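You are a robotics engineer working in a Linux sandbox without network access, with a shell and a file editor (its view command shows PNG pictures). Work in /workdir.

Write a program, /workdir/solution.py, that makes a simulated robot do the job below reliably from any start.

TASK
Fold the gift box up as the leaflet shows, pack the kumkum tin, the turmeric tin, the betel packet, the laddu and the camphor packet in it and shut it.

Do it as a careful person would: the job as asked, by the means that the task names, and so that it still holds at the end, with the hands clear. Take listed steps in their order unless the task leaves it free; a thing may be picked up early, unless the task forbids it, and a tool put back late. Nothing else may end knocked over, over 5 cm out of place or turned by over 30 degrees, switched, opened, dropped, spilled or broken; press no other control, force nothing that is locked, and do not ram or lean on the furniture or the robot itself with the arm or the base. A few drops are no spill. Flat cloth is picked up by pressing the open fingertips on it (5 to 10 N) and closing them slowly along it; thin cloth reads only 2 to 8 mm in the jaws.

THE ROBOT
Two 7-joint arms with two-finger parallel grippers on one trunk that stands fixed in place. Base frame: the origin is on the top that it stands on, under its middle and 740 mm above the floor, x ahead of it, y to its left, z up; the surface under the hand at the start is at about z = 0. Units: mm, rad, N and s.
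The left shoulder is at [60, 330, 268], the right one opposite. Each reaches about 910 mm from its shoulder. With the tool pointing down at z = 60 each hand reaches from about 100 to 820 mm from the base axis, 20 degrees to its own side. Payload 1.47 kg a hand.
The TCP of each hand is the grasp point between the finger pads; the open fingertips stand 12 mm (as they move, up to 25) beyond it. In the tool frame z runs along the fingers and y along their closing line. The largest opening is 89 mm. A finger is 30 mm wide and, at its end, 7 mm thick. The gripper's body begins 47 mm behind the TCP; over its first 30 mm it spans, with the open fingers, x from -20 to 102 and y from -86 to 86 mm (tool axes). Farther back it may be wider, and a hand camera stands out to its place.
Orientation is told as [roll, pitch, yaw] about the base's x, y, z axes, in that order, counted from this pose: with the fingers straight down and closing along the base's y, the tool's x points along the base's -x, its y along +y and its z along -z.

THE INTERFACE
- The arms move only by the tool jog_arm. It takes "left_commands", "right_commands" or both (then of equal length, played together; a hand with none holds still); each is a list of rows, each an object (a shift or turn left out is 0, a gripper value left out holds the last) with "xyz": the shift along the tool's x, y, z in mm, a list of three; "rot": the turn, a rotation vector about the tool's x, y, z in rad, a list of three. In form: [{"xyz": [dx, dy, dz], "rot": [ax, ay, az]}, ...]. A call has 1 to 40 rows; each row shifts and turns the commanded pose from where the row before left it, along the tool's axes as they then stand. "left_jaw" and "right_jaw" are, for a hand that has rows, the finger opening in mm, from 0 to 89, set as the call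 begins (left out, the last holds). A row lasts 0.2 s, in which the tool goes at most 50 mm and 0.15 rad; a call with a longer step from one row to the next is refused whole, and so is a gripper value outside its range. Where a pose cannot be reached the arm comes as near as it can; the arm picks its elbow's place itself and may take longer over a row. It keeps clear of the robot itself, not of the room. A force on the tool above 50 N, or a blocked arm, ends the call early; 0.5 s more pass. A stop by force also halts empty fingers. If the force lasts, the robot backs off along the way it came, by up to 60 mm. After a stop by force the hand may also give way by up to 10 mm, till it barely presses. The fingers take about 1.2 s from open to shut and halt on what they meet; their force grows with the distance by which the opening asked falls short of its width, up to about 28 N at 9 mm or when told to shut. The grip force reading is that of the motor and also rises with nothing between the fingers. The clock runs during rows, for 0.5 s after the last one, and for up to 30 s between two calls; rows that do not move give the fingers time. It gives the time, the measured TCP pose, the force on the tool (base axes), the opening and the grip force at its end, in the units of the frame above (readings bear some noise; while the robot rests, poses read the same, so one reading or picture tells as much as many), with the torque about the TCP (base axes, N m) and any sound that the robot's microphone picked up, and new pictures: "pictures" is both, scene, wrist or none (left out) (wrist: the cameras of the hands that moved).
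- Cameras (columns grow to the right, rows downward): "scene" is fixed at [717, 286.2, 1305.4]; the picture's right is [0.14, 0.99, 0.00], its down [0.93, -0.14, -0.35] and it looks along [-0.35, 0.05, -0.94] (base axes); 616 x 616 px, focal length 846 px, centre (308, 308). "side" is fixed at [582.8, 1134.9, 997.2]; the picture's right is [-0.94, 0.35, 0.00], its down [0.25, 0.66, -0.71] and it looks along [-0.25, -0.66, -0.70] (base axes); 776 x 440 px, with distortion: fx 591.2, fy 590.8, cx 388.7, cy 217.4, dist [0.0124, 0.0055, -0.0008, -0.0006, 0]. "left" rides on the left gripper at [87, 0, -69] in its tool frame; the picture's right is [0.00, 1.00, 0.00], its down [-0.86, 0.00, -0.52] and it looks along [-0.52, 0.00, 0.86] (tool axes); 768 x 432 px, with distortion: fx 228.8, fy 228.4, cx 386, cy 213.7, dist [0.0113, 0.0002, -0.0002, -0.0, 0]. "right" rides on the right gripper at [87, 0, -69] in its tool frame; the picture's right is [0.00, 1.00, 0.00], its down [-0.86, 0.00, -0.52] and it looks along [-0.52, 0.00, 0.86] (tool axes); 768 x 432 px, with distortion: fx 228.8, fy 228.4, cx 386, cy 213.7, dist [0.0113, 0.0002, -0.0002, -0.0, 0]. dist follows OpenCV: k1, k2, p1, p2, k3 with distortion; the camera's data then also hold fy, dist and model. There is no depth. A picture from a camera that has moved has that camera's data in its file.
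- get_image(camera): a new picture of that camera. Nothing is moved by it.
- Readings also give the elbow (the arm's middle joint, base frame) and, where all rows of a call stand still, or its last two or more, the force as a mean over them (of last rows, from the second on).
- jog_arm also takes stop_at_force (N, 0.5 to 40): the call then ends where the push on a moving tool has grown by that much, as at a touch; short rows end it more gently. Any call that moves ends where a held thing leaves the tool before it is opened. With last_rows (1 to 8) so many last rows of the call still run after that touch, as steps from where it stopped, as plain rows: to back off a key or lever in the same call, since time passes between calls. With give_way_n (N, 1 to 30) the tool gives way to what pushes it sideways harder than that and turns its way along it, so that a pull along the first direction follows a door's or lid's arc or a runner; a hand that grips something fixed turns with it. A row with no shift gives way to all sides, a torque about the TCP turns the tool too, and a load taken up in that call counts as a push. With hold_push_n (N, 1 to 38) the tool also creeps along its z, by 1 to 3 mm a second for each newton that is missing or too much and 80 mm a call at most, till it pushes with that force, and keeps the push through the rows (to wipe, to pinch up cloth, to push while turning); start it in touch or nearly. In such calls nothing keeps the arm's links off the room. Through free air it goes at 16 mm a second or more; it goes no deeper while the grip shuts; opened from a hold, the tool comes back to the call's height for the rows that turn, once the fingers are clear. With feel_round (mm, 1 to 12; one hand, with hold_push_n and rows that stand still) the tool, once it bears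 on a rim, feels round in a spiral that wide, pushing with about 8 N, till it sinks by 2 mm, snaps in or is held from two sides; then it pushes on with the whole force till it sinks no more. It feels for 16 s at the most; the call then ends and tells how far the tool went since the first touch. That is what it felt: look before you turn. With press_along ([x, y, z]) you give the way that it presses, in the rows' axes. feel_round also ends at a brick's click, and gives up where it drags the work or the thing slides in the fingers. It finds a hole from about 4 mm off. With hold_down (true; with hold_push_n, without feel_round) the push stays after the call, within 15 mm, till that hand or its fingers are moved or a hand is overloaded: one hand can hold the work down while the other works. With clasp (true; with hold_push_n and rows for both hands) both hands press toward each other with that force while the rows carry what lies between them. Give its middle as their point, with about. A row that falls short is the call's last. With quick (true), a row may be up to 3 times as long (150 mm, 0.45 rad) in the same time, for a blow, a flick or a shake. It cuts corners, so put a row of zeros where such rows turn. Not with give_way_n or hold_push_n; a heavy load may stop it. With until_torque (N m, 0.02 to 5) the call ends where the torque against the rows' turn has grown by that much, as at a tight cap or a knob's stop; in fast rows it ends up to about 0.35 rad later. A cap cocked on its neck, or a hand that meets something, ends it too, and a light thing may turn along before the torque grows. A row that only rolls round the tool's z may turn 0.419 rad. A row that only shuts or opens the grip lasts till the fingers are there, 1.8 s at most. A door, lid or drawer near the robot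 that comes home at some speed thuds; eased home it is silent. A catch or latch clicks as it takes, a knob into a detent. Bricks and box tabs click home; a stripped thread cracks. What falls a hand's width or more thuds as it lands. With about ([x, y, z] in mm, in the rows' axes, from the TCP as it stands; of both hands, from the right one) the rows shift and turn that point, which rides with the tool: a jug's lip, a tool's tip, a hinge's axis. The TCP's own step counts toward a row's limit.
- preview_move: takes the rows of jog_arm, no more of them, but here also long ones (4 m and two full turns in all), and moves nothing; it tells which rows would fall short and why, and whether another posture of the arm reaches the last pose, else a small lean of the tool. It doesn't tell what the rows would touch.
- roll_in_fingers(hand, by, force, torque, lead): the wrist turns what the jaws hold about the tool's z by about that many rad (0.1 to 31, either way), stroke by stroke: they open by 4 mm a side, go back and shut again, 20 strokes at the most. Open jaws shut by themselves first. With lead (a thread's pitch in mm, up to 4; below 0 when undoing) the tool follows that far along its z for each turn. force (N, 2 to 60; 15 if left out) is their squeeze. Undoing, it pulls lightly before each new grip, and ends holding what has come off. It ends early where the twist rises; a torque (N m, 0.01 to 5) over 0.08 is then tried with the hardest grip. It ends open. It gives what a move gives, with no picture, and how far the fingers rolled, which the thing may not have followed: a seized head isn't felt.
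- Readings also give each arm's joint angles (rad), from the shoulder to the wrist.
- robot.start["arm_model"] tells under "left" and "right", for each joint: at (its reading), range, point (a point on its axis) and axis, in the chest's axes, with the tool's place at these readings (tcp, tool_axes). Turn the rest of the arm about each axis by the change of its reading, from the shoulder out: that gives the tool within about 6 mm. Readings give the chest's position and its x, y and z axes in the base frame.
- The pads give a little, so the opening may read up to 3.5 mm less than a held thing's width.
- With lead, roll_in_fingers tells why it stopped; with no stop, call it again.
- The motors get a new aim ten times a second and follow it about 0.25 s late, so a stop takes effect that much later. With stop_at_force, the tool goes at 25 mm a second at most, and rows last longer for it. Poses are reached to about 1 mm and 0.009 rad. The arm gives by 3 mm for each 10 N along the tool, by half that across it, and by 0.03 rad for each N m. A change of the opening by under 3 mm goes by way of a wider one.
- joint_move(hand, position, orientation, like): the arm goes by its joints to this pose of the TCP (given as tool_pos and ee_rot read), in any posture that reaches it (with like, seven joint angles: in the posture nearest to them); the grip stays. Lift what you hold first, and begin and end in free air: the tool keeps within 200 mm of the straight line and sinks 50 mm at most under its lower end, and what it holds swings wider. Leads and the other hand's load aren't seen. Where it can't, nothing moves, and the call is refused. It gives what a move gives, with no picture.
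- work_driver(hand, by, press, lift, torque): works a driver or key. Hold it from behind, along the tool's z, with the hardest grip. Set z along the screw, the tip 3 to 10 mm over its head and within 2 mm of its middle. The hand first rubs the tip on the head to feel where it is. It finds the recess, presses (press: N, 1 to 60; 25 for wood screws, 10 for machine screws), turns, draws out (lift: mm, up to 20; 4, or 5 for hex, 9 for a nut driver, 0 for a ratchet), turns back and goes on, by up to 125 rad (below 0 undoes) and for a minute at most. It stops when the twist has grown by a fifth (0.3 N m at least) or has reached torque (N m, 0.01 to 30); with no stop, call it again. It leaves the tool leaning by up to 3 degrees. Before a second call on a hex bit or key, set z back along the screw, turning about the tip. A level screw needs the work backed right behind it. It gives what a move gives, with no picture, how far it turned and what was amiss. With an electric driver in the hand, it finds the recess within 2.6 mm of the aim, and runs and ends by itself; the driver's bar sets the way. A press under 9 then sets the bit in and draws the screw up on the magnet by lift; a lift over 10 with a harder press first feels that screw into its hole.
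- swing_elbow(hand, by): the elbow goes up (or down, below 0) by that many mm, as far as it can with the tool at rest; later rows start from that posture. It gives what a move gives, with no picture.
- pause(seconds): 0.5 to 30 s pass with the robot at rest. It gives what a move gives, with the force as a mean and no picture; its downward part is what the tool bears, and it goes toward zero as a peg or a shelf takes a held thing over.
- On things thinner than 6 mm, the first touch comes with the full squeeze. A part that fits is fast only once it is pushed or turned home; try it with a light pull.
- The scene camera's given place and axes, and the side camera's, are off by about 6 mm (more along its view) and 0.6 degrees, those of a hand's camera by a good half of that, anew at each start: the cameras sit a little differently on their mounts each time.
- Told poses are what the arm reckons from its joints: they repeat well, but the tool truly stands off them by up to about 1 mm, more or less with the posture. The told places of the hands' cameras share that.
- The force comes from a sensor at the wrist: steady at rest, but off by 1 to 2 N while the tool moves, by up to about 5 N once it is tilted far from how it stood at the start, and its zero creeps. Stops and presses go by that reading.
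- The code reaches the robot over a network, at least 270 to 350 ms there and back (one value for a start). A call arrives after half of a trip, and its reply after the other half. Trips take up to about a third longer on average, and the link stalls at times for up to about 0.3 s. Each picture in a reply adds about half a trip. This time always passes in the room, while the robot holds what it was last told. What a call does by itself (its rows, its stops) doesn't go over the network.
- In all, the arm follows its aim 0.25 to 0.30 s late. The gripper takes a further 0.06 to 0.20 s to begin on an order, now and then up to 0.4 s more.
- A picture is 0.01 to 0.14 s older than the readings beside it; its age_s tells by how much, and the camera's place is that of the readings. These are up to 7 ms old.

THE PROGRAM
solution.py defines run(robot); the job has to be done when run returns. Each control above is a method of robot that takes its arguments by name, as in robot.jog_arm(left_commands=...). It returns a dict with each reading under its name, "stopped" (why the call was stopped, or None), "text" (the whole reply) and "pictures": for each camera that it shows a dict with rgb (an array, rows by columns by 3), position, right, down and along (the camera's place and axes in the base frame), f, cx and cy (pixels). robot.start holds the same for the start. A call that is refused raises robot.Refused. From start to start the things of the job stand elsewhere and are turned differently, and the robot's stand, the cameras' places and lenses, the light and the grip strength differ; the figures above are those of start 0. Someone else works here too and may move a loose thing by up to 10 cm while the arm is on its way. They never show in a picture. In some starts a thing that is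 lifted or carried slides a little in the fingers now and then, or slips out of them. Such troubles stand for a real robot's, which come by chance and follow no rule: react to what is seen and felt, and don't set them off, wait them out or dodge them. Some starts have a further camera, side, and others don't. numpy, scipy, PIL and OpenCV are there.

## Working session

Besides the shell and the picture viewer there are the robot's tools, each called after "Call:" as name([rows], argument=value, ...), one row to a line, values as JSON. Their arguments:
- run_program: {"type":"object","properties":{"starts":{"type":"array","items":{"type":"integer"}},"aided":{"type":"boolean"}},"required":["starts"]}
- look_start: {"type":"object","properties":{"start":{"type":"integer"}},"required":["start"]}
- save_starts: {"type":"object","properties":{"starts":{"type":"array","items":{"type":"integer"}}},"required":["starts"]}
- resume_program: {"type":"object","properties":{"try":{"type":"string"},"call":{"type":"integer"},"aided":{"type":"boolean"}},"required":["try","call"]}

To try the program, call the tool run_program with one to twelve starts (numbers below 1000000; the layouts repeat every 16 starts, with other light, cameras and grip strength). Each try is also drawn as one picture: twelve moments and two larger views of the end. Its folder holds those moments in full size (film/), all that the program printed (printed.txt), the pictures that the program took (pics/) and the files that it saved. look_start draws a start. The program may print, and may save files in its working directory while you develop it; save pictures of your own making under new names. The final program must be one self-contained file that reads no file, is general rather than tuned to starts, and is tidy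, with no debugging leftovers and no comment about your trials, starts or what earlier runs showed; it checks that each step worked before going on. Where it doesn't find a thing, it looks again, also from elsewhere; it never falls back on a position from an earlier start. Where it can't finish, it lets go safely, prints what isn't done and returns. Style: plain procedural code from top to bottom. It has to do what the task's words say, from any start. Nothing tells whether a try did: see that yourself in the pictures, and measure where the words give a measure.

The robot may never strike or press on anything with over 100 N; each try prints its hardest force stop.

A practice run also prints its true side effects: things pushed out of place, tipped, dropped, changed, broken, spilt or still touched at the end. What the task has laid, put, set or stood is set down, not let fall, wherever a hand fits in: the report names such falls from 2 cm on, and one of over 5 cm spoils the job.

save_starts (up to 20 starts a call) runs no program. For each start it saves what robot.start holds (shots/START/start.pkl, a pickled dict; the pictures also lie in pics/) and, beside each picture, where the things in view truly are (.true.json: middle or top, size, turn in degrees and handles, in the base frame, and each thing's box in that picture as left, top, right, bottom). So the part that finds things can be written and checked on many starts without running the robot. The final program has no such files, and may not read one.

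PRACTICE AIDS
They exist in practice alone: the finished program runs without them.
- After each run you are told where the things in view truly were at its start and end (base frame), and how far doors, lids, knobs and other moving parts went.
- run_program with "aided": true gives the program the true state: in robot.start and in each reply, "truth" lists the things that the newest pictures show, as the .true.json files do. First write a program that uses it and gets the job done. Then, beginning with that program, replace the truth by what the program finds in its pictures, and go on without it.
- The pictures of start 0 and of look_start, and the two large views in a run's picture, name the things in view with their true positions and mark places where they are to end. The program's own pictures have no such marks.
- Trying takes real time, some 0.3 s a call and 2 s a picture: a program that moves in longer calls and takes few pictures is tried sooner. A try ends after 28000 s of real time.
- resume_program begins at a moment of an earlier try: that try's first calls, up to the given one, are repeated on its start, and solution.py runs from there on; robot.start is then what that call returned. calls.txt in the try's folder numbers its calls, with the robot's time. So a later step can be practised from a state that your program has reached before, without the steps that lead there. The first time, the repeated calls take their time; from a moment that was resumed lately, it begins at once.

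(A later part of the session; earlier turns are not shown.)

Call:
run_program(starts=[103,100,113,102,105,108])

```text
start 103: the program ran to its end; ended at 1036 s after 560 calls; force stops 0; side effects: none; picture: runs/105_start103/film.png
truly, at the start (base frame, mm): gift box middle [129.0, -62.0, 2.0], turned -93.0 degrees; kumkum tin middle [343.0, 364.0, 19.0], turned 168.0 degrees; gift box inside top [131.0, -62.0, 3.0], turned -93.0 degrees; turmeric tin middle [260.0, 359.0, 19.0], turned 172.0 degrees; betel packet middle [340.0, 208.0, 19.0], turned 180.0 degrees; laddu middle [300.0, 285.0, 24.0], turned 176.0 degrees; camphor packet middle [253.0, 207.0, 19.0], turned -176.0 degrees; gift box leaflet middle [544.0, -70.0, 133.0], turned -90.0 degrees; gift box lid flap middle [383.0, -77.0, 2.0], turned to 0.0 degrees (shut 90.0, open 0.0); gift box left lid wing middle [313.0, 43.0, 2.0], turned to 0.0 degrees (shut 90.0, open 0.0); gift box lid middle [303.0, -72.0, 2.0], turned to -0.0 degrees (shut 90.0, open 0.0); gift box left back ear middle [226.0, 60.0, 2.0], turned to 0.0 degrees (shut 90.0, open 0.0); gift box back wall middle [219.0, -67.0, 2.0], turned to -0.0 degrees (shut 90.0, open 0.0); gift box right lid wing middle [299.0, -188.0, 2.0], turned to 0.0 degrees (shut 90.0, open 0.0); purple felt board middle [300.0, 285.0, 5.0], turned 178.0 degrees; gift box right back ear middle [211.0, -194.0, 2.0], turned to 0.0 degrees (shut 90.0, open 0.0)
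truly, at the end (base frame, mm): gift box middle [293.0, -3.0, 2.0], turned -170.0 degrees; kumkum tin middle [352.0, -20.0, 13.0], turned 171.0 degrees; gift box inside top [293.0, -5.0, 3.0], turned -170.0 degrees; turmeric tin middle [245.0, -38.0, 13.0], turned 175.0 degrees; betel packet middle [325.0, 26.0, 13.0], turned -170.0 degrees; laddu middle [298.0, -29.0, 18.0], turned 158.0 degrees; camphor packet middle [254.0, 18.0, 13.0], turned -170.0 degrees; gift box wall top middle [283.0, 57.0, 53.0], turned to 80.5 degrees (shut 90.0, open 0.0); gift box lid middle [294.0, -10.0, 52.0], turned to 93.4 degrees (shut 90.0, open 0.0); gift box lid flap middle [284.0, 49.0, 29.0], turned to 86.4 degrees (shut 90.0, open 0.0); gift box inner wall middle [284.0, 53.0, 29.0], turned to 98.6 degrees (shut 90.0, open 0.0); gift box front wall middle [282.0, 60.0, 27.0], turned to 89.5 degrees (shut 90.0, open 0.0); gift box left front ear middle [354.0, 69.0, 27.0], turned to 89.6 degrees (shut 90.0, open 0.0); gift box right front ear middle [212.0, 44.0, 27.0], turned to 89.6 degrees (shut 90.0, open 0.0); gift box left lid wing middle [389.0, 8.0, 33.0], turned to 91.7 degrees (shut 90.0, open 0.0); gift box right lid wing middle [199.0, -24.0, 33.0], turned to 91.3 degrees (shut 90.0, open 0.0)
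truly, parts that move: gift box lid flap turns from 90 (shut) to 0 (open) degrees: 0 at the start, -1.4 to 115.5 on the way, 86.4 at the end; gift box left lid wing turns from 90 (shut) to 0 (open) degrees: 0 at the start, 0 to 161.6 on the way, 91.7 at the end; gift box lid turns from 90 (shut) to 0 (open) degrees: -0 at the start, -1.6 to 93.4 on the way, 93.4 at the end; gift box left back ear turns from 90 (shut) to 0 (open) degrees: 0 at the start, -25.9 to 150.7 on the way, 89.4 at the end; gift box back wall turns from 90 (shut) to 0 (open) degrees: -0 at the start, -1.8 to 90.5 on the way, 87.6 at the end; gift box right lid wing turns from 90 (shut) to 0 (open) degrees: 0 at the start, 0 to 160.6 on the way, 91.3 at the end; gift box right back ear turns from 90 (shut) to 0 (open) degrees: 0 at the start, -28.2 to 150.2 on the way, 89.4 at the end; gift box right side turns from 90 (shut) to 0 (open) degrees: 0 at the start, 0 to 148.9 on the way, 89 at the end
 532 986s r travel/rise tip [ -0.6 218.3 214.7] F [-0.3 -0.5 -0.2] w 0.0 g 17.7 
  533 987s r travel/swing tip [  0.  223.2 213.6] F [-0.3 -0.2 -0.2] w 0.0 g 18.3 
  534 988s r do_steps/shut_lid tip [  0.3 223.5  82.5] F [-0.1 -0.1 -0.3] w 0.0 g 17.5 
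  535 990s l travel/rise tip [-132.2 -485.4  305.4] F [-0.9 -1.3 -0.1] w 0.0 g 17.6 
  536 993s l travel/swing tip [  0.2 -87.9 213.6] F [-1.  -1.7 -0.4] w 0.0 g 17.9 
  537 996s l do_steps/shut_lid tip [  0.3 -80.3  33.8] F [-1.4 -1.5 -0.2] w 0.0 g 17.7 
  538 998s r do_steps/shut_lid tip [  0.  130.1 134.9] F [-0.2  0.3 -0.7] w 0.0 g 16.4 
  539 1000s r do_steps/shut_lid tip [  0.8  76.1 106.1] F [-0.6  1.  -0.1] w 0.0 g 16.2 
  540 1001s r do_steps/shut_lid tip [-0.3 54.6 96.8] F [-0.4  2.1  2.3] w 0.0 g 15.8 
  541 1004s r do_steps/shut_lid tip [-0.2 32.6 74.4] F [-1.1  0.4  2.3] w 0.0 g 16.4 
  542 1006s l do_steps/shut_lid tip [   0.3 -107.8   79.5] F [-0.4 -1.2  0.1] w 0.0 g 17.7 
  543 1010s l do_steps/shut_lid tip [ -0.  -65.4  56.6] F [-1.1 -4.   0.1] w 0.0 g 16.2 
  544 1012s r do_steps/shut_lid tip [-0.6 30.3 67.2] F [0.8 3.6 5.8] w 0.0 g 16.3 
  545 1014s l do_steps/shut_lid tip [  -0.3 -145.2  139.9] F [-1.1 -1.4  0.3] w 0.0 g 17.7 
  546 1016s r do_steps/shut_lid tip [-0.  26.9 54.9] F [0.9 0.6 3.9] w 0.0 g 15.7 
  547 1018s r do_steps/shut_lid tip [  0.4  28.9 113.6] F [-0.5 -0.4 -0.3] w 0.0 g 17.8 
LOOK 550 ['s', 'r', 'l'] [ 294.6   -4.2 -170.3]  share 0.92 hits 419 cpu 1.2 fr=89 to=78 in=101 ba=87 li=91 fl=90 s+=93 w+=93 e++=85 e+-=87 s-=93 w-=93 e-+=86 e--=87
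STATE 550 1018s
  551 1023s l travel/swing tip [ -71.7 -327.2  305.9] F [-1.3 -1.7  0. ] w 0.0 g 17.5 
  552 1024s r travel/rise tip [  0.5  30.2 117.8] F [-0.1 -0.1 -0.3] w 0.0 g 17.9 
  553 1026s r travel/swing tip [  0.2 -30.7 117.7] F [-0.3  0.1 -0.1] w 0.0 g 18.0 
LOOK 555 ['s', 'r'] [ 294.6   -3.2 -170.3]  share 0.95 hits 246 cpu 0.3 fr=91 to=78 in=101 ba=86 li=91 fl=90 s+=93 w+=93 e++=85 e+-=88 s-=93 w-=93 e-+=85 e--=88
WAY 555 press_lid room 103 {'hand': 'right', 'dislike': 0, 'facing': (0, 1)}
  556 1029s r do_steps/press_lid tip [  0.2 -30.1  95.1] F [-0.1  0.  -0.1] w 0.0 g 18.6 
  557 1034s r do_steps/press_lid tip [  0.2 -29.9  52.7] F [-0.1 -0.2  0. ] w 0.0 g 18.0 
  558 1035s r press_lid/rise tip [  0.4 -29.7 178.9] F [-0.1 -0.2 -0.1] w 0.0 g 17.6 
LOOK 560 ['s', 'r'] [ 294.4   -3.1 -170.3]  share 0.97 hits 282 cpu 1.0 fr=90 to=78 in=101 ba=85 li=91 fl=90 s+=92 w+=93 e++=85 e+-=88 s-=93 w-=93 e-+=85 e--=88
END 560 1035s

start 100: the program ran to its end; ended at 1574 s after 817 calls; force stops 0; side effects: pressed on wallx- with the arm or base; picture: runs/105_start100/film.png
truly, at the start (base frame, mm): gift box middle [232.0, 244.0, 2.0], turned 166.0 degrees; kumkum tin middle [235.0, 559.0, 19.0], turned 68.0 degrees; gift box inside top [232.0, 243.0, 3.0], turned 166.0 degrees; turmeric tin middle [244.0, 641.0, 19.0], turned 72.0 degrees; betel packet middle [82.0, 588.0, 19.0], turned 80.0 degrees; laddu middle [165.0, 615.0, 24.0], turned 76.0 degrees; camphor packet middle [96.0, 674.0, 19.0], turned 84.0 degrees; gift box leaflet middle [516.0, 175.0, 133.0], turned -98.0 degrees; gift box left lid wing middle [303.0, 45.0, 2.0], turned to 0.0 degrees (shut 90.0, open 0.0); purple felt board middle [165.0, 615.0, 5.0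], turned 78.0 degrees; gift box left back ear middle [334.0, 128.0, 2.0], turned to 0.0 degrees (shut 90.0, open 0.0); gift box left side middle [356.0, 214.0, 2.0], turned to 0.0 degrees (shut 90.0, open 0.0); gift box lid middle [191.0, 75.0, 2.0], turned to -0.0 degrees (shut 90.0, open 0.0); gift box back wall middle [211.0, 157.0, 2.0], turned to -0.0 degrees (shut 90.0, open 0.0); gift box lid flap middle [172.0, -3.0, 2.0], turned to 0.0 degrees (shut 90.0, open 0.0); gift box left front ear middle [377.0, 302.0, 2.0], turned to -0.0 degrees (shut 90.0, open 0.0)
truly, at the end (base frame, mm): gift box middle [316.0, -124.0, 2.0], turned -174.0 degrees; kumkum tin middle [374.0, -147.0, 13.0], turned -48.0 degrees; gift box inside top [316.0, -126.0, 3.0], turned -174.0 degrees; turmeric tin middle [264.0, -158.0, 13.0], turned -54.0 degrees; betel packet middle [348.0, -93.0, 13.0], turned 6.0 degrees; laddu middle [319.0, -151.0, 18.0], turned -22.0 degrees; camphor packet middle [277.0, -103.0, 13.0], turned 6.0 degrees; gift box wall top middle [309.0, -64.0, 53.0], turned to 83.8 degrees (shut 90.0, open 0.0); gift box lid middle [316.0, -129.0, 50.0], turned to 92.6 degrees (shut 90.0, open 0.0); gift box inner wall middle [310.0, -67.0, 28.0], turned to 95.4 degrees (shut 90.0, open 0.0); gift box lid flap middle [310.0, -71.0, 26.0], turned to 87.6 degrees (shut 90.0, open 0.0); gift box front wall middle [309.0, -60.0, 27.0], turned to 89.5 degrees (shut 90.0, open 0.0); gift box left front ear middle [381.0, -56.0, 27.0], turned to 89.6 degrees (shut 90.0, open 0.0); gift box right lid wing middle [220.0, -138.0, 31.0], turned to 91.0 degrees (shut 90.0, open 0.0); gift box back wall middle [323.0, -188.0, 27.0], turned to 89.9 degrees (shut 90.0,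 open 0.0); gift box right side middle [215.0, -135.0, 27.0], turned to 89.5 degrees (shut 90.0, open 0.0)
truly, parts that move: gift box left lid wing turns from 90 (shut) to 0 (open) degrees: 0 at the start, 0 to 154.9 on the way, 87.9 at the end; gift box left back ear turns from 90 (shut) to 0 (open) degrees: 0 at the start, -27.4 to 149 on the way, 89.6 at the end; gift box left side turns from 90 (shut) to 0 (open) degrees: 0 at the start, 0 to 148.4 on the way, 89.5 at the end; gift box lid turns from 90 (shut) to 0 (open) degrees: -0 at the start, -0.1 to 92.6 on the way, 92.6 at the end; gift box back wall turns from 90 (shut) to 0 (open) degrees: -0 at the start, -1.3 to 90.5 on the way, 89.9 at the end; gift box lid flap turns from 90 (shut) to 0 (open) degrees: 0 at the start, -3 to 114.1 on the way, 87.6 at the end; gift box left front ear turns from 90 (shut) to 0 (open) degrees: -0 at the start, -27.2 to 150.2 on the way, 89.6 at the end; gift box inner wall turns from 90 (shut) to 0 (open) degrees: -0 at the start, -0 to 109.3 on the way, 95.4 at the end
 789 1524s r travel/rise tip [  2.1 218.6 216.3] F [ 1.  -0.5 -0.2] w 0.0 g 17.3 
  790 1525s r travel/swing tip [  0.1 222.  216.1] F [ 0.7 -0.7 -0.5] w 0.0 g 17.1 
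  791 1526s r do_steps/shut_lid tip [  0.7 222.   84.5] F [ 1.2 -0.9 -0.2] w 0.0 g 16.7 
  792 1528s l travel/rise tip [ -57.2 -287.3  305.8] F [-0.2 -0.7  0.8] w 0.0 g 14.8 
  793 1530s l travel/swing tip [ -0.3 -88.6 216.7] F [-0.7 -0.6  0.9] w 0.0 g 15.5 
  794 1532s l do_steps/shut_lid tip [  0.  -80.1  34.4] F [-0.4 -1.3  0.6] w 0.0 g 15.3 
  795 1535s r do_steps/shut_lid tip [  0.2 130.6 134.4] F [ 0.8 -0.1 -0.9] w 0.0 g 17.1 
  796 1537s r do_steps/shut_lid tip [  0.4  76.4 106.1] F [0.9 0.5 0.1] w 0.0 g 14.4 
  797 1538s r do_steps/shut_lid tip [-0.7 54.9 96.7] F [0.1 1.9 2.2] w 0.0 g 15.1 
  798 1541s r do_steps/shut_lid tip [-0.4 32.8 73.2] F [-0.4  2.   1.6] w 0.0 g 15.2 
  799 1543s l do_steps/shut_lid tip [  -0.2 -107.4   79.7] F [-0.1 -0.6  0.6] w 0.0 g 15.1 
  800 1547s l do_steps/shut_lid tip [ -0.3 -65.1  57.1] F [-0.8 -2.7  0.7] w 0.0 g 15.1 
  801 1549s r do_steps/shut_lid tip [-0.9 30.1 67.2] F [1.7 3.1 5. ] w 0.0 g 14.8 
  802 1551s l do_steps/shut_lid tip [  -0.  -145.2  139.6] F [-0.2 -0.8  0.7] w 0.0 g 14.8 
  803 1553s r do_steps/shut_lid tip [-0.7 26.5 54.6] F [1.1 0.4 4. ] w 0.0 g 15.1 
  804 1555s r do_steps/shut_lid tip [ -0.1  28.7 113.7] F [ 0.7 -0.5  0. ] w 0.0 g 16.8 
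LOOK 807 ['s', 'r', 'l'] [ 315.2 -123.5  185.9]  share 0.90 hits 225 cpu 1.1 fr=90 to=78 in=101 ba=91 li=86 fl=90 s+=92 w+=93 e++=86 e+-=90 s-=94 w-=93 e-+=85 e--=90
STATE 807 1555s
  808 1560s l travel/swing tip [ -60.3 -284.   305.5] F [-0.2 -0.6  0.5] w 0.0 g 15.1 
  809 1561s r travel/rise tip [ -1.6  32.  119.1] F [ 0.7 -0.6 -0.5] w 0.0 g 16.9 
  810 1563s r travel/swing tip [ -0.2 -30.5 119. ] F [ 0.8 -0.6 -0.4] w 0.0 g 17.2 
LOOK 812 ['s', 'r'] [ 309.9 -123.4  186. ]  share 0.81 hits 148 cpu 0.7 fr=90 to=78 in=101 ba=90 li=83 fl=90 s+=90 w+=93 e++=86 e+-=90 s-=89 w-=93 e-+=86 e--=90
WAY 812 press_lid room 44 {'hand': 'right', 'dislike': 0, 'facing': (0, 1)}
  813 1567s r do_steps/press_lid tip [  0.  -30.   94.8] F [ 0.9 -0.5 -0.4] w 0.0 g 17.7 
  814 1572s r do_steps/press_lid tip [  0.1 -29.9  52.2] F [ 0.7 -0.4 -0.4] w 0.0 g 16.8 
  815 1573s r press_lid/rise tip [ -0.4 -30.2 179.1] F [ 0.8 -0.5 -0.3] w 0.0 g 17.9 
LOOK 817 ['s', 'r'] [ 315.7 -124.9  186. ]  share 0.93 hits 178 cpu 0.9 fr=88 to=78 in=101 ba=92 li=85 fl=90 s+=93 w+=93 e++=88 e+-=90 s-=95 w-=93 e-+=88 e--=90
END 817 1573s

start 113: the program ran to its end; ended at 1052 s after 551 calls; force stops 0; side effects: none; picture: runs/105_start113/film.png
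truly, at the start (base frame, mm): gift box middle [267.0, 213.0, 2.0], turned 53.0 degrees; kumkum tin middle [552.0, 585.0, 19.0], turned 152.0 degrees; gift box inside top [265.0, 214.0, 3.0], turned 53.0 degrees; turmeric tin middle [471.0, 602.0, 19.0], turned 156.0 degrees; betel packet middle [507.0, 435.0, 19.0], turned 164.0 degrees; laddu middle [490.0, 521.0, 24.0], turned 160.0 degrees; camphor packet middle [423.0, 458.0, 19.0], turned 168.0 degrees; gift box leaflet middle [458.0, -7.0, 133.0], turned -129.0 degrees; gift box inner wall middle [384.0, 125.0, 2.0], turned to -0.0 degrees (shut 90.0, open 0.0); gift box wall top middle [362.0, 142.0, 2.0], turned to -0.0 degrees (shut 90.0, open 0.0); gift box front wall middle [339.0, 160.0, 2.0], turned to -0.0 degrees (shut 90.0, open 0.0); gift box left front ear middle [263.0, 58.0, 2.0], turned to -0.0 degrees (shut 90.0, open 0.0); gift box right front ear middle [415.0, 261.0, 2.0], turned to -0.0 degrees (shut 90.0, open 0.0); purple felt board middle [490.0, 521.0, 5.0], turned 162.0 degrees; gift box right back ear middle [272.0, 369.0, 2.0], turned to 0.0 degrees (shut 90.0, open 0.0); gift box left side middle [191.0, 112.0, 2.0], turned to 0.0 degrees (shut 90.0, open 0.0)
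truly, at the end (base frame, mm): gift box middle [333.0, 252.0, 2.0], turned 11.0 degrees; kumkum tin middle [274.0, 264.0, 13.0], turned 86.0 degrees; gift box inside top [333.0, 254.0, 3.0], turned 11.0 degrees; turmeric tin middle [381.0, 287.0, 13.0], turned 81.0 degrees; betel packet middle [301.0, 220.0, 13.0], turned -169.0 degrees; laddu middle [328.0, 277.0, 18.0], turned 100.0 degrees; camphor packet middle [371.0, 237.0, 13.0], turned -169.0 degrees; gift box wall top middle [345.0, 192.0, 53.0], turned to 78.7 degrees (shut 90.0, open 0.0); gift box lid middle [332.0, 259.0, 52.0], turned to 93.4 degrees (shut 90.0, open 0.0); gift box lid flap middle [344.0, 200.0, 29.0], turned to 86.4 degrees (shut 90.0, open 0.0); gift box inner wall middle [344.0, 196.0, 29.0], turned to 100.3 degrees (shut 90.0, open 0.0); gift box front wall middle [346.0, 189.0, 27.0], turned to 89.6 degrees (shut 90.0, open 0.0); gift box right front ear middle [416.0, 206.0, 27.0], turned to 89.6 degrees (shut 90.0, open 0.0); gift box left front ear middle [274.0, 178.0, 27.0], turned to 89.6 degrees (shut 90.0, open 0.0); gift box back wall middle [321.0, 316.0, 27.0], turned to 87.6 degrees (shut 90.0, open 0.0); gift box left lid wing middle [238.0, 238.0, 33.0], turned to 91.4 degrees (shut 90.0, open 0.0)
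truly, parts that move: gift box inner wall turns from 90 (shut) to 0 (open) degrees: -0 at the start, -0 to 112.8 on the way, 100.3 at the end; gift box wall top turns from 90 (shut) to 0 (open) degrees: -0 at the start, -0 to 88.9 on the way, 78.7 at the end; gift box front wall turns from 90 (shut) to 0 (open) degrees: -0 at the start, -0 to 91.3 on the way, 89.6 at the end; gift box left front ear turns from 90 (shut) to 0 (open) degrees: -0 at the start, -29.9 to 148.2 on the way, 89.6 at the end; gift box right front ear turns from 90 (shut) to 0 (open) degrees: -0 at the start, -21.7 to 148.6 on the way, 89.6 at the end; gift box right back ear turns from 90 (shut) to 0 (open) degrees: 0 at the start, -21.9 to 151.5 on the way, 89.4 at the end; gift box left side turns from 90 (shut) to 0 (open) degrees: 0 at the start, 0 to 149.5 on the way, 89 at the end; gift box left back ear turns from 90 (shut) to 0 (open) degrees: 0 at the start, -30.2 to 150.9 on the way, 89.4 at the end
523 998s l travel/swing tip [  0.1 225.  213. ] F [-0.   0.3 -0.2] w 0.0 g 21.5 
  524 999s l do_steps/shut_lid tip [ -0.1 224.7  81.6] F [-0.4  0.2 -0.2] w 0.0 g 21.0 
  525 1002s r travel/rise tip [ -66.6 -412.7  305.8] F [ 0.8 -0.1  0.3] w 0.0 g 22.3 
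  526 1008s r travel/swing tip [  0.1 -88.  212.1] F [ 0.4 -0.1  1. ] w 0.0 g 22.8 
  527 1010s r do_steps/shut_lid tip [ -0.4 -80.   33.8] F [ 0.7 -0.5  0.5] w 0.0 g 22.4 
  528 1012s l do_steps/shut_lid tip [  0.5 130.4 134.7] F [ 0.1  0.6 -0.9] w 0.0 g 22.1 
  529 1014s l do_steps/shut_lid tip [ -0.4  76.3 106.7] F [-0.1  0.9 -0.5] w 0.0 g 22.5 
  530 1016s l do_steps/shut_lid tip [ 0.8 55.  97.3] F [-0.4  2.5  2.7] w 0.0 g 21.5 
  531 1018s l do_steps/shut_lid tip [ 0.6 32.9 74.1] F [0.4 1.4 2.2] w 0.0 g 21.8 
  532 1020s r do_steps/shut_lid tip [   0.3 -107.1   80.7] F [ 1.1 -0.7  0.2] w 0.0 g 22.6 
  533 1025s r do_steps/shut_lid tip [  0.5 -65.3  56.7] F [ 0.7 -2.4  0.6] w 0.0 g 22.3 
  534 1026s l do_steps/shut_lid tip [ 0.6 30.2 67.8] F [-0.4  4.4  4.6] w 0.0 g 22.0 
  535 1028s r do_steps/shut_lid tip [   0.2 -145.1  140.2] F [ 0.4 -0.4  0.4] w 0.0 g 22.5 
  536 1031s l do_steps/shut_lid tip [ 0.7 27.  54.6] F [-0.2  1.2  2.8] w 0.0 g 22.0 
  537 1032s l do_steps/shut_lid tip [  0.1  29.2 114.2] F [-0.4 -0.1 -0.1] w 0.0 g 21.2 
LOOK 540 ['s', 'l', 'r'] [333.1 252.5  11. ]  share 0.94 hits 319 cpu 0.8 fr=91 to=78 in=101 ba=87 li=90 fl=90 s+=93 w+=93 e++=84 e+-=88 s-=93 w-=93 e-+=86 e--=88
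STATE 540 1032s
  541 1037s r travel/swing tip [ -99.  -345.8  222.4] F [ 0.3 -0.2  0.4] w 0.0 g 22.4 
  542 1038s r travel/swing tip [ -67.5 -412.5  305.3] F [ 0.3 -0.2  0.4] w 0.0 g 22.9 
  543 1039s l travel/rise tip [ -0.7  30.2 118. ] F [-0.1  0.3 -0.4] w 0.0 g 20.9 
  544 1041s l travel/swing tip [ -0.1 -30.  117.3] F [ 0.   0.2 -0.3] w 0.0 g 20.6 
LOOK 546 ['s', 'l'] [332.3 255.6  10.9]  share 0.95 hits 203 cpu 0.2 fr=86 to=78 in=101 ba=90 li=87 fl=90 s+=93 w+=93 e++=87 e+-=90 s-=94 w-=93 e-+=86 e--=90
WAY 546 press_lid room 82 {'hand': 'left', 'dislike': 0, 'facing': (0, 1)}
  547 1044s l do_steps/press_lid tip [  0.1 -29.4  95.5] F [-0.4  0.2 -0.2] w 0.0 g 21.3 
  548 1049s l do_steps/press_lid tip [  0.5 -30.   53. ] F [-0.3  0.3  0.3] w 0.0 g 21.6 
  549 1051s l press_lid/rise tip [ -0.2 -29.5 179.9] F [-0.3  0.7  0.1] w 0.0 g 21.4 
LOOK 551 ['s', 'l'] [332.2 256.3  11. ]  share 0.96 hits 266 cpu 0.7 fr=85 to=78 in=101 ba=91 li=85 fl=90 s+=93 w+=93 e++=88 e+-=90 s-=93 w-=93 e-+=89 e--=90
END 551 1051s

start 102: the program ran to its end; ended at 1045 s after 522 calls; force stops 0; side effects: none; picture: runs/105_start102/film.png
truly, at the start (base frame, mm): gift box middle [587.0, 462.0, 2.0], turned -127.0 degrees; kumkum tin middle [439.0, 122.0, 19.0], turned 19.0 degrees; gift box inside top [588.0, 461.0, 3.0], turned -127.0 degrees; turmeric tin middle [507.0, 169.0, 19.0], turned 23.0 degrees; betel packet middle [360.0, 256.0, 19.0], turned 31.0 degrees; laddu middle [435.0, 211.0, 24.0], turned 27.0 degrees; camphor packet middle [434.0, 302.0, 19.0], turned 35.0 degrees; gift box right front ear middle [439.0, 415.0, 2.0], turned to -0.0 degrees (shut 90.0, open 0.0); gift box inner wall middle [470.0, 551.0, 2.0], turned to -0.0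 degrees (shut 90.0, open 0.0); gift box wall top middle [492.0, 534.0, 2.0], turned to -0.0 degrees (shut 90.0, open 0.0); gift box right side middle [510.0, 361.0, 2.0], turned to 0.0 degrees (shut 90.0, open 0.0); gift box front wall middle [515.0, 516.0, 2.0], turned to -0.0 degrees (shut 90.0, open 0.0); purple felt board middle [435.0, 211.0, 5.0], turned 29.0 degrees; gift box right back ear middle [582.0, 307.0, 2.0], turned to 0.0 degrees (shut 90.0, open 0.0); gift box left front ear middle [592.0, 618.0, 2.0], turned to -0.0 degrees (shut 90.0, open 0.0); gift box back wall middle [659.0, 408.0, 2.0], turned to -0.0 degrees (shut 90.0, open 0.0)
truly, at the end (base frame, mm): gift box middle [283.0, -51.0, 2.0], turned -131.0 degrees; kumkum tin middle [340.0, -30.0, 13.0], turned 26.0 degrees; gift box inside top [284.0, -52.0, 3.0], turned -131.0 degrees; turmeric tin middle [267.0, -111.0, 13.0], turned 2.0 degrees; betel packet middle [286.0, -7.0, 13.0], turned 49.0 degrees; laddu middle [304.0, -71.0, 18.0], turned 4.0 degrees; camphor packet middle [237.0, -59.0, 13.0], turned 49.0 degrees; gift box wall top middle [237.0, -10.0, 53.0], turned to 75.3 degrees (shut 90.0, open 0.0); gift box lid middle [289.0, -55.0, 51.0], turned to 93.7 degrees (shut 90.0, open 0.0); gift box lid flap middle [244.0, -16.0, 29.0], turned to 86.1 degrees (shut 90.0, open 0.0); gift box inner wall middle [240.0, -13.0, 29.0], turned to 103.7 degrees (shut 90.0, open 0.0); gift box front wall middle [235.0, -8.0, 27.0], turned to 89.6 degrees (shut 90.0, open 0.0); gift box right front ear middle [190.0, -65.0, 27.0], turned to 89.6 degrees (shut 90.0, open 0.0); gift box left front ear middle [285.0, 44.0, 27.0], turned to 89.6 degrees (shut 90.0, open 0.0); gift box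 right lid wing middle [223.0, -127.0, 32.0], turned to 89.5 degrees (shut 90.0, open 0.0); gift box back wall middle [332.0, -94.0, 27.0], turned to 87.6 degrees (shut 90.0, open 0.0)
truly, parts that move: gift box right front ear turns from 90 (shut) to 0 (open) degrees: -0 at the start, -20.3 to 148.7 on the way, 89.6 at the end; gift box inner wall turns from 90 (shut) to 0 (open) degrees: -0 at the start, -0 to 120.1 on the way, 103.7 at the end; gift box wall top turns from 90 (shut) to 0 (open) degrees: -0 at the start, -0 to 87.4 on the way, 75.3 at the end; gift box right side turns from 90 (shut) to 0 (open) degrees: 0 at the start, 0 to 145.7 on the way, 88.8 at the end; gift box front wall turns from 90 (shut) to 0 (open) degrees: -0 at the start, -0 to 92 on the way, 89.6 at the end; gift box right back ear turns from 90 (shut) to 0 (open) degrees: 0 at the start, -20.5 to 150.1 on the way, 89.4 at the end; gift box left front ear turns from 90 (shut) to 0 (open) degrees: -0 at the start, -19.1 to 148.4 on the way, 89.6 at the end; gift box back wall turns from 90 (shut) to 0 (open) degrees: -0 at the start, -1.7 to 90.5 on the way, 87.6 at the end
}
  494 987s r travel/rise tip [ -1.4 214.8 210.8] F [ 0.9 -0.8 -0.5] w 0.0 g 18.5 
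  495 988s r travel/swing tip [ -0.  226.5 210.5] F [ 0.6 -0.7 -0.3] w 0.0 g 19.8 
  496 990s r do_steps/shut_lid tip [  0.1 226.4  78.5] F [ 1.2 -0.7 -0.3] w 0.0 g 19.1 
  497 993s l travel/rise tip [-360.  -169.1  305.8] F [-0.3 -0.8 -0.5] w 0.0 g 21.2 
  498 996s l travel/swing tip [  0.4 -88.5 210.7] F [-0.6 -0.9 -0.5] w 0.0 g 20.9 
  499 999s l do_steps/shut_lid tip [  0.1 -79.9  34.5] F [-0.1 -1.7  0.3] w 0.0 g 20.7 
  500 1001s r do_steps/shut_lid tip [  0.2 129.5 134.7] F [ 0.9 -0.6 -0.7] w 0.0 g 19.7 
  501 1003s r do_steps/shut_lid tip [  0.5  75.5 106.6] F [0.6 0.2 0.1] w 0.0 g 21.3 
  502 1005s r do_steps/shut_lid tip [-1.  54.6 97.1] F [0.9 1.6 2.9] w 0.0 g 20.8 
  503 1008s r do_steps/shut_lid tip [-0.5 32.7 73.4] F [-0.3 -0.5  2.2] w 0.0 g 20.5 
  504 1010s l do_steps/shut_lid tip [   0.4 -107.9   80. ] F [-0.9 -0.3 -0.4] w 0.0 g 21.2 
  505 1014s l do_steps/shut_lid tip [ -0.4 -65.3  57. ] F [-0.2 -3.1 -0.2] w 0.0 g 20.2 
  506 1016s r do_steps/shut_lid tip [-0.7 30.2 67.8] F [1.5 3.7 4.6] w 0.0 g 20.7 
  507 1018s l do_steps/shut_lid tip [  -0.  -145.   139.9] F [ 0.1 -0.3  0. ] w 0.0 g 21.2 
  508 1020s r do_steps/shut_lid tip [-0.6 26.5 55.1] F [ 1.4 -0.1  5.7] w 0.0 g 21.1 
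  509 1022s r do_steps/shut_lid tip [  0.3  28.2 114.1] F [ 0.7 -1.   0.3] w 0.0 g 18.9 
LOOK 512 ['s', 'r', 'l'] [ 282.8  -52.8 -131.2]  share 0.83 hits 230 cpu 4.5 fr=88 to=78 in=101 ba=85 li=88 fl=90 s+=93 w+=93 e++=86 e+-=90 s-=90 w-=93 e-+=86 e--=90
STATE 512 1022s
  513 1031s l travel/swing tip [-287.1 -124.   305.5] F [-0.3 -0.4 -0.4] w 0.0 g 20.9 
  514 1032s r travel/rise tip [  0.3  28.1 126.4] F [ 1.  -0.8 -0.1] w 0.0 g 19.1 
  515 1034s r travel/swing tip [  0.  -30.4 125.9] F [ 0.6 -0.8  0. ] w 0.0 g 19.7 
LOOK 517 ['s', 'r'] [ 283.5  -51.6 -131.1]  share 0.90 hits 152 cpu 0.3 fr=88 to=78 in=101 ba=84 li=91 fl=90 s+=92 w+=93 e++=85 e+-=90 s-=90 w-=93 e-+=85 e--=90
WAY 517 press_lid room 55 {'hand': 'right', 'dislike': 0, 'facing': (0, 1)}
  518 1037s r do_steps/press_lid tip [ -0.1 -30.4  94.6] F [ 0.8 -0.9  0. ] w 0.0 g 19.4 
  519 1042s r do_steps/press_lid tip [  0.1 -30.7  52.2] F [ 0.7 -1.1  1.8] w 0.0 g 21.3 
  520 1044s r press_lid/rise tip [  0.4 -30.5 178.7] F [ 0.3 -0.8  0.1] w 0.0 g 19.4 
LOOK 522 ['s', 'r'] [ 283.3  -51.9 -131.1]  share 0.92 hits 156 cpu 0.6 fr=89 to=78 in=101 ba=84 li=90 fl=90 s+=93 w+=93 e++=85 e+-=90 s-=91 w-=93 e-+=86 e--=90
END 522 1044s

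start 105: the program ran to its end; ended at 1242 s after 670 calls; force stops 0; side effects: none; picture: runs/105_start105/film.png
truly, at the start (base frame, mm): gift box middle [259.0, -12.0, 2.0], turned 70.0 degrees; kumkum tin middle [186.0, -224.0, 19.0], turned -106.0 degrees; gift box inside top [257.0, -11.0, 3.0], turned 70.0 degrees; turmeric tin middle [186.0, -307.0, 19.0], turned -102.0 degrees; betel packet middle [342.0, -236.0, 19.0], turned -94.0 degrees; laddu middle [262.0, -272.0, 24.0], turned -98.0 degrees; camphor packet middle [337.0, -323.0, 19.0], turned -90.0 degrees; gift box inner wall middle [397.0, -62.0, 2.0], turned to -0.0 degrees (shut 90.0, open 0.0); gift box wall top middle [370.0, -52.0, 2.0], turned to -0.0 degrees (shut 90.0, open 0.0); gift box front wall middle [343.0, -43.0, 2.0], turned to -0.0 degrees (shut 90.0, open 0.0); gift box right front ear middle [387.0, 77.0, 2.0], turned to -0.0 degrees (shut 90.0, open 0.0); gift box left front ear middle [300.0, -162.0, 2.0], turned to -0.0 degrees (shut 90.0, open 0.0); gift box right side middle [302.0, 108.0, 2.0], turned to 0.0 degrees (shut 90.0, open 0.0); gift box left side middle [215.0, -131.0, 2.0], turned to 0.0 degrees (shut 90.0, open 0.0); purple felt board middle [262.0, -272.0, 5.0], turned -96.0 degrees; gift box back wall middle [174.0, 19.0, 2.0], turned to -0.0 degrees (shut 90.0, open 0.0)
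truly, at the end (base frame, mm): gift box middle [309.0, 227.0, 2.0], turned 5.0 degrees; kumkum tin middle [250.0, 239.0, 13.0], turned 172.0 degrees; gift box inside top [309.0, 229.0, 3.0], turned 5.0 degrees; turmeric tin middle [358.0, 258.0, 13.0], turned 166.0 degrees; betel packet middle [272.0, 200.0, 13.0], turned -175.0 degrees; laddu middle [305.0, 253.0, 18.0], turned -60.0 degrees; camphor packet middle [344.0, 205.0, 13.0], turned -175.0 degrees; gift box wall top middle [314.0, 167.0, 54.0], turned to 72.7 degrees (shut 90.0, open 0.0); gift box lid middle [308.0, 234.0, 51.0], turned to 93.4 degrees (shut 90.0, open 0.0); gift box lid flap middle [313.0, 175.0, 29.0], turned to 86.4 degrees (shut 90.0, open 0.0); gift box inner wall middle [314.0, 170.0, 29.0], turned to 106.2 degrees (shut 90.0, open 0.0); gift box front wall middle [314.0, 163.0, 27.0], turned to 89.7 degrees (shut 90.0, open 0.0); gift box left front ear middle [242.0, 161.0, 27.0], turned to 89.6 degrees (shut 90.0, open 0.0); gift box right front ear middle [386.0, 173.0, 27.0], turned to 89.6 degrees (shut 90.0, open 0.0); gift box left lid wing middle [212.0, 224.0, 33.0], turned to 90.2 degrees (shut 90.0, open 0.0); gift box right lid wing middle [405.0, 240.0, 33.0], turned to 92.1 degrees (shut 90.0, open 0.0)
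truly, parts that move: gift box inner wall turns from 90 (shut) to 0 (open) degrees: -0 at the start, -0 to 120 on the way, 106.2 at the end; gift box wall top turns from 90 (shut) to 0 (open) degrees: -0 at the start, -0 to 84.1 on the way, 72.7 at the end; gift box front wall turns from 90 (shut) to 0 (open) degrees: -0 at the start, -0 to 92 on the way, 89.7 at the end; gift box right front ear turns from 90 (shut) to 0 (open) degrees: -0 at the start, -12.3 to 148 on the way, 89.6 at the end; gift box left front ear turns from 90 (shut) to 0 (open) degrees: -0 at the start, -19.7 to 146.6 on the way, 89.6 at the end; gift box right side turns from 90 (shut) to 0 (open) degrees: 0 at the start, 0 to 142.2 on the way, 88.8 at the end; gift box left side turns from 90 (shut) to 0 (open) degrees: 0 at the start, 0 to 145.5 on the way, 88.8 at the end; gift box back wall turns from 90 (shut) to 0 (open) degrees: -0 at the start, -1.8 to 90.5 on the way, 87.6 at the end
e+-=90 s-=92 w-=94 e-+=85 e--=89
WAY 642 shut_lid room 32 {'hand': 'left', 'dislike': 0}
  643 1189s l travel/rise tip [  2.8 213.5 213.8] F [-0.2  0.1  0.7] w 0.0 g 21.0 
  644 1190s l travel/swing tip [ -0.6 224.9 211.3] F [-0.3 -0.1  0.7] w 0.0 g 20.3 
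  645 1191s l do_steps/shut_lid tip [ -0.5 225.1  81.4] F [-0.2  0.2  0.8] w 0.0 g 20.6 
  646 1193s r travel/rise tip [   3.3 -395.2  306. ] F [-0.   0.6  0.2] w 0.0 g 20.4 
  647 1199s r travel/swing tip [  0.1 -87.8 212. ] F [-0.2  0.7  0. ] w 0.0 g 20.5 
  648 1201s r do_steps/shut_lid tip [  0.5 -79.5  34.1] F [0.  0.3 0.2] w 0.0 g 22.3 
  649 1204s l do_steps/shut_lid tip [ -0.3 130.  134.5] F [-0.4  0.5  0.2] w 0.0 g 20.7 
  650 1206s l do_steps/shut_lid tip [ -0.6  75.8 106.4] F [0.1 0.9 0.9] w 0.0 g 22.1 
  651 1207s l do_steps/shut_lid tip [-0.  54.6 97.1] F [-0.6  2.6  3.2] w 0.0 g 22.0 
  652 1210s l do_steps/shut_lid tip [-0.1 32.5 73.7] F [1.  1.3 3.2] w 0.0 g 21.6 
  653 1212s r do_steps/shut_lid tip [   0.1 -107.    80.4] F [-0.1  1.1  0.3] w 0.0 g 20.6 
  654 1216s r do_steps/shut_lid tip [  0.4 -65.2  57. ] F [ 0.1 -1.7  0.3] w 0.0 g 22.2 
  655 1218s l do_steps/shut_lid tip [ 0.2 29.8 67.4] F [-1.2  4.7  5.1] w 0.0 g 22.0 
  656 1220s r do_steps/shut_lid tip [   0.1 -145.5  140. ] F [-0.1  0.5  0.2] w 0.0 g 20.5 
  657 1222s l do_steps/shut_lid tip [-0.  26.4 54.5] F [-0.5  0.8  3.9] w 0.0 g 21.7 
  658 1224s l do_steps/shut_lid tip [  0.3  28.9 113.8] F [-0.7  0.1  0.2] w 0.0 g 20.5 
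LOOK 661 ['s', 'l', 'r'] [306.4 228.5   5. ]  share 0.88 hits 318 cpu 0.8 fr=89 to=78 in=101 ba=87 li=92 fl=90 s+=89 w+=93 e++=85 e+-=89 s-=95 w-=93 e-+=86 e--=89
STATE 661 1224s
  662 1229s r travel/swing tip [   4.6 -395.2  305.8] F [-0.   0.8  0.1] w 0.0 g 19.8 
  663 1231s l travel/swing tip [  1.  -30.6 114.5] F [-0.5  0.1  0.2] w 0.0 g 20.4 
LOOK 665 ['s', 'l'] [306.4 228.3   5.2]  share 0.93 hits 193 cpu 0.3 fr=89 to=78 in=101 ba=88 li=90 fl=90 s+=90 w+=93 e++=84 e+-=90 s-=92 w-=93 e-+=84 e--=89
WAY 665 press_lid room 66 {'hand': 'left', 'dislike': 0, 'facing': (0, 1)}
  666 1234s l do_steps/press_lid tip [  0.2 -30.   94.7] F [-0.6  0.2  0.2] w 0.0 g 20.7 
  667 1239s l do_steps/press_lid tip [  0.3 -29.9  52.4] F [-0.  -0.2  1.3] w 0.0 g 21.7 
  668 1240s l press_lid/rise tip [  0.3 -30.  178.9] F [-0.9  0.5 -0.3] w 0.0 g 20.8 
LOOK 670 ['s', 'l'] [307.  228.2   5.2]  share 0.95 hits 237 cpu 1.0 fr=89 to=78 in=101 ba=88 li=87 fl=90 s+=91 w+=93 e++=84 e+-=90 s-=93 w-=93 e-+=84 e--=89
END 670 1240s

start 108: the program ran to its end; ended at 1007 s after 534 calls; force stops 0; side effects: none; picture: runs/105_start108/film.png
truly, at the start (base frame, mm): gift box middle [246.0, 401.0, 2.0], turned -131.0 degrees; kumkum tin middle [542.0, 375.0, 19.0], turned -8.0 degrees; gift box inside top [247.0, 400.0, 3.0], turned -131.0 degrees; turmeric tin middle [624.0, 386.0, 19.0], turned -4.0 degrees; betel packet middle [533.0, 530.0, 19.0], turned 4.0 degrees; laddu middle [579.0, 456.0, 24.0], turned 0.0 degrees; camphor packet middle [619.0, 538.0, 19.0], turned 8.0 degrees; gift box leaflet middle [500.0, 8.0, 133.0], turned -132.0 degrees; gift box lid flap middle [437.0, 234.0, 2.0], turned to -0.0 degrees (shut 90.0, open 0.0); gift box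 left front ear middle [262.0, 556.0, 2.0], turned to -0.0 degrees (shut 90.0, open 0.0); gift box right lid wing middle [303.0, 197.0, 2.0], turned to 0.0 degrees (shut 90.0, open 0.0); gift box inner wall middle [135.0, 498.0, 2.0], turned to -0.0 degrees (shut 90.0, open 0.0); gift box lid middle [377.0, 286.0, 2.0], turned to -0.0 degrees (shut 90.0, open 0.0); gift box wall top middle [156.0, 479.0, 2.0], turned to -0.0 degrees (shut 90.0, open 0.0); gift box front wall middle [178.0, 460.0, 2.0], turned to -0.0 degrees (shut 90.0, open 0.0); gift box left side middle [329.0, 497.0, 2.0], turned to 0.0 degrees (shut 90.0, open 0.0)
truly, at the end (base frame, mm): gift box middle [335.0, 229.0, 2.0], turned 10.0 degrees; kumkum tin middle [277.0, 243.0, 13.0], turned -58.0 degrees; gift box inside top [334.0, 230.0, 3.0], turned 10.0 degrees; turmeric tin middle [384.0, 263.0, 13.0], turned -35.0 degrees; betel packet middle [305.0, 197.0, 13.0], turned 10.0 degrees; laddu middle [332.0, 252.0, 18.0], turned -49.0 degrees; camphor packet middle [376.0, 207.0, 13.0], turned 10.0 degrees; gift box wall top middle [345.0, 168.0, 53.0], turned to 84.7 degrees (shut 90.0, open 0.0); gift box lid middle [334.0, 235.0, 50.0], turned to 93.6 degrees (shut 90.0, open 0.0); gift box inner wall middle [344.0, 172.0, 28.0], turned to 94.4 degrees (shut 90.0, open 0.0); gift box lid flap middle [344.0, 176.0, 27.0], turned to 86.4 degrees (shut 90.0, open 0.0); gift box front wall middle [346.0, 165.0, 27.0], turned to 89.5 degrees (shut 90.0, open 0.0); gift box right front ear middle [416.0, 181.0, 27.0], turned to 89.6 degrees (shut 90.0, open 0.0); gift box left front ear middle [274.0, 156.0, 27.0], turned to 89.6 degrees (shut 90.0, open 0.0); gift box right lid wing middle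 [429.0, 249.0, 31.0], turned to 90.6 degrees (shut 90.0, open 0.0); gift box back wall middle [324.0, 292.0, 27.0], turned to 88.6 degrees (shut 90.0, open 0.0)
truly, parts that move: gift box lid flap turns from 90 (shut) to 0 (open) degrees: -0 at the start, -1.9 to 115.5 on the way, 86.4 at the end; gift box left front ear turns from 90 (shut) to 0 (open) degrees: -0 at the start, -29.1 to 150.2 on the way, 89.6 at the end; gift box right lid wing turns from 90 (shut) to 0 (open) degrees: 0 at the start, 0 to 159.8 on the way, 90.6 at the end; gift box inner wall turns from 90 (shut) to 0 (open) degrees: -0 at the start, -0 to 109.6 on the way, 94.4 at the end; gift box lid turns from 90 (shut) to 0 (open) degrees: -0 at the start, -1.7 to 93.6 on the way, 93.6 at the end; gift box wall top turns from 90 (shut) to 0 (open) degrees: -0 at the start, -0 to 97.3 on the way, 84.7 at the end; gift box front wall turns from 90 (shut) to 0 (open) degrees: -0 at the start, -0 to 90.7 on the way, 89.5 at the end; gift box left side turns from 90 (shut) to 0 (open) degrees: 0 at the start, 0 to 149.3 on the way, 89.7 at the end
  1.1 214.1 213.4] F [0.7 1.4 0.4] w 0.0 g 18.3 
  506 953s l travel/swing tip [  0.6 224.2 213.1] F [0.5 0.6 0.1] w 0.0 g 18.3 
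  507 954s l do_steps/shut_lid tip [ -0.1 223.5  82. ] F [ 0.8  0.3 -0.3] w 0.0 g 17.9 
  508 956s r travel/rise tip [ -60.9 -390.6  305.5] F [-0.1  0.3 -0.8] w 0.0 g 19.7 
  509 962s r travel/swing tip [  0.3 -87.6 213.8] F [-0.   0.4 -0.7] w 0.0 g 19.9 
  510 964s r do_steps/shut_lid tip [  0.  -80.5  33.8] F [-0.1  0.4 -0.7] w 0.0 g 19.5 
  511 966s l do_steps/shut_lid tip [ -0.6 130.1 135. ] F [ 0.8  1.4 -0.4] w 0.0 g 17.8 
  512 968s l do_steps/shut_lid tip [ -0.2  76.1 106.5] F [0.8 2.1 0.3] w 0.0 g 17.9 
  513 970s l do_steps/shut_lid tip [ 0.8 54.4 97.4] F [1.4 2.6 3.3] w 0.0 g 18.2 
  514 973s l do_steps/shut_lid tip [ 0.3 32.7 73.4] F [1.1 3.7 2.1] w 0.0 g 18.3 
  515 974s r do_steps/shut_lid tip [   0.3 -107.7   80.1] F [-0.2  0.2 -1.1] w 0.0 g 19.4 
  516 978s r do_steps/shut_lid tip [ -0.1 -65.1  57. ] F [ 0.4 -1.5 -0.7] w 0.0 g 17.7 
  517 980s l do_steps/shut_lid tip [ 0.6 29.4 67.9] F [0.7 4.8 5.8] w 0.0 g 17.8 
  518 982s r do_steps/shut_lid tip [   0.2 -144.5  140.4] F [ 0.2  0.4 -0.5] w 0.0 g 19.5 
  519 985s l do_steps/shut_lid tip [ 0.3 26.9 54.9] F [0.1 1.3 3.7] w 0.0 g 18.0 
  520 986s l do_steps/shut_lid tip [  0.3  28.8 114.3] F [0.7 0.7 0.4] w 0.0 g 18.4 
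LOOK 523 ['s', 'l', 'r'] [337.5 228.6   9.7]  share 0.93 hits 401 cpu 0.9 fr=90 to=78 in=101 ba=88 li=87 fl=90 s+=94 w+=93 e++=85 e+-=90 s-=91 w-=93 e-+=85 e--=90
STATE 523 986s
  524 991s r travel/swing tip [  -0.3 -142.9  219.4] F [-0.   0.3 -0.7] w 0.0 g 19.6 
  525 993s r travel/swing tip [ -59.  -390.1  305. ] F [-0.2  0.1 -0.6] w 0.0 g 19.2 
  526 994s l travel/rise tip [ -1.7  30.6 121.4] F [0.5 0.7 1. ] w 0.0 g 17.9 
  527 996s l travel/swing tip [  0.3 -30.1 121.2] F [0.6 0.3 0.5] w 0.0 g 18.5 
LOOK 529 ['s', 'l'] [336.1 228.    9.6]  share 0.96 hits 313 cpu 0.4 fr=90 to=78 in=101 ba=88 li=90 fl=90 s+=94 w+=93 e++=85 e+-=90 s-=92 w-=93 e-+=84 e--=90
WAY 529 press_lid room 96 {'hand': 'left', 'dislike': 0, 'facing': (0, 1)}
  530 1000s l do_steps/press_lid tip [ -0.1 -30.   94.6] F [0.6 0.7 0.1] w 0.0 g 18.2 
  531 1005s l do_steps/press_lid tip [ -0.2 -30.   51.9] F [0.4 0.5 0.4] w 0.0 g 17.5 
  532 1006s l press_lid/rise tip [ -0.3 -30.1 179. ] F [0.7 0.7 0.1] w 0.0 g 18.1 
LOOK 534 ['s', 'l'] [336.3 227.9   9.6]  share 0.96 hits 314 cpu 0.9 fr=90 to=78 in=101 ba=87 li=90 fl=90 s+=93 w+=93 e++=85 e+-=90 s-=93 w-=93 e-+=85 e--=90
END 534 1006s
```

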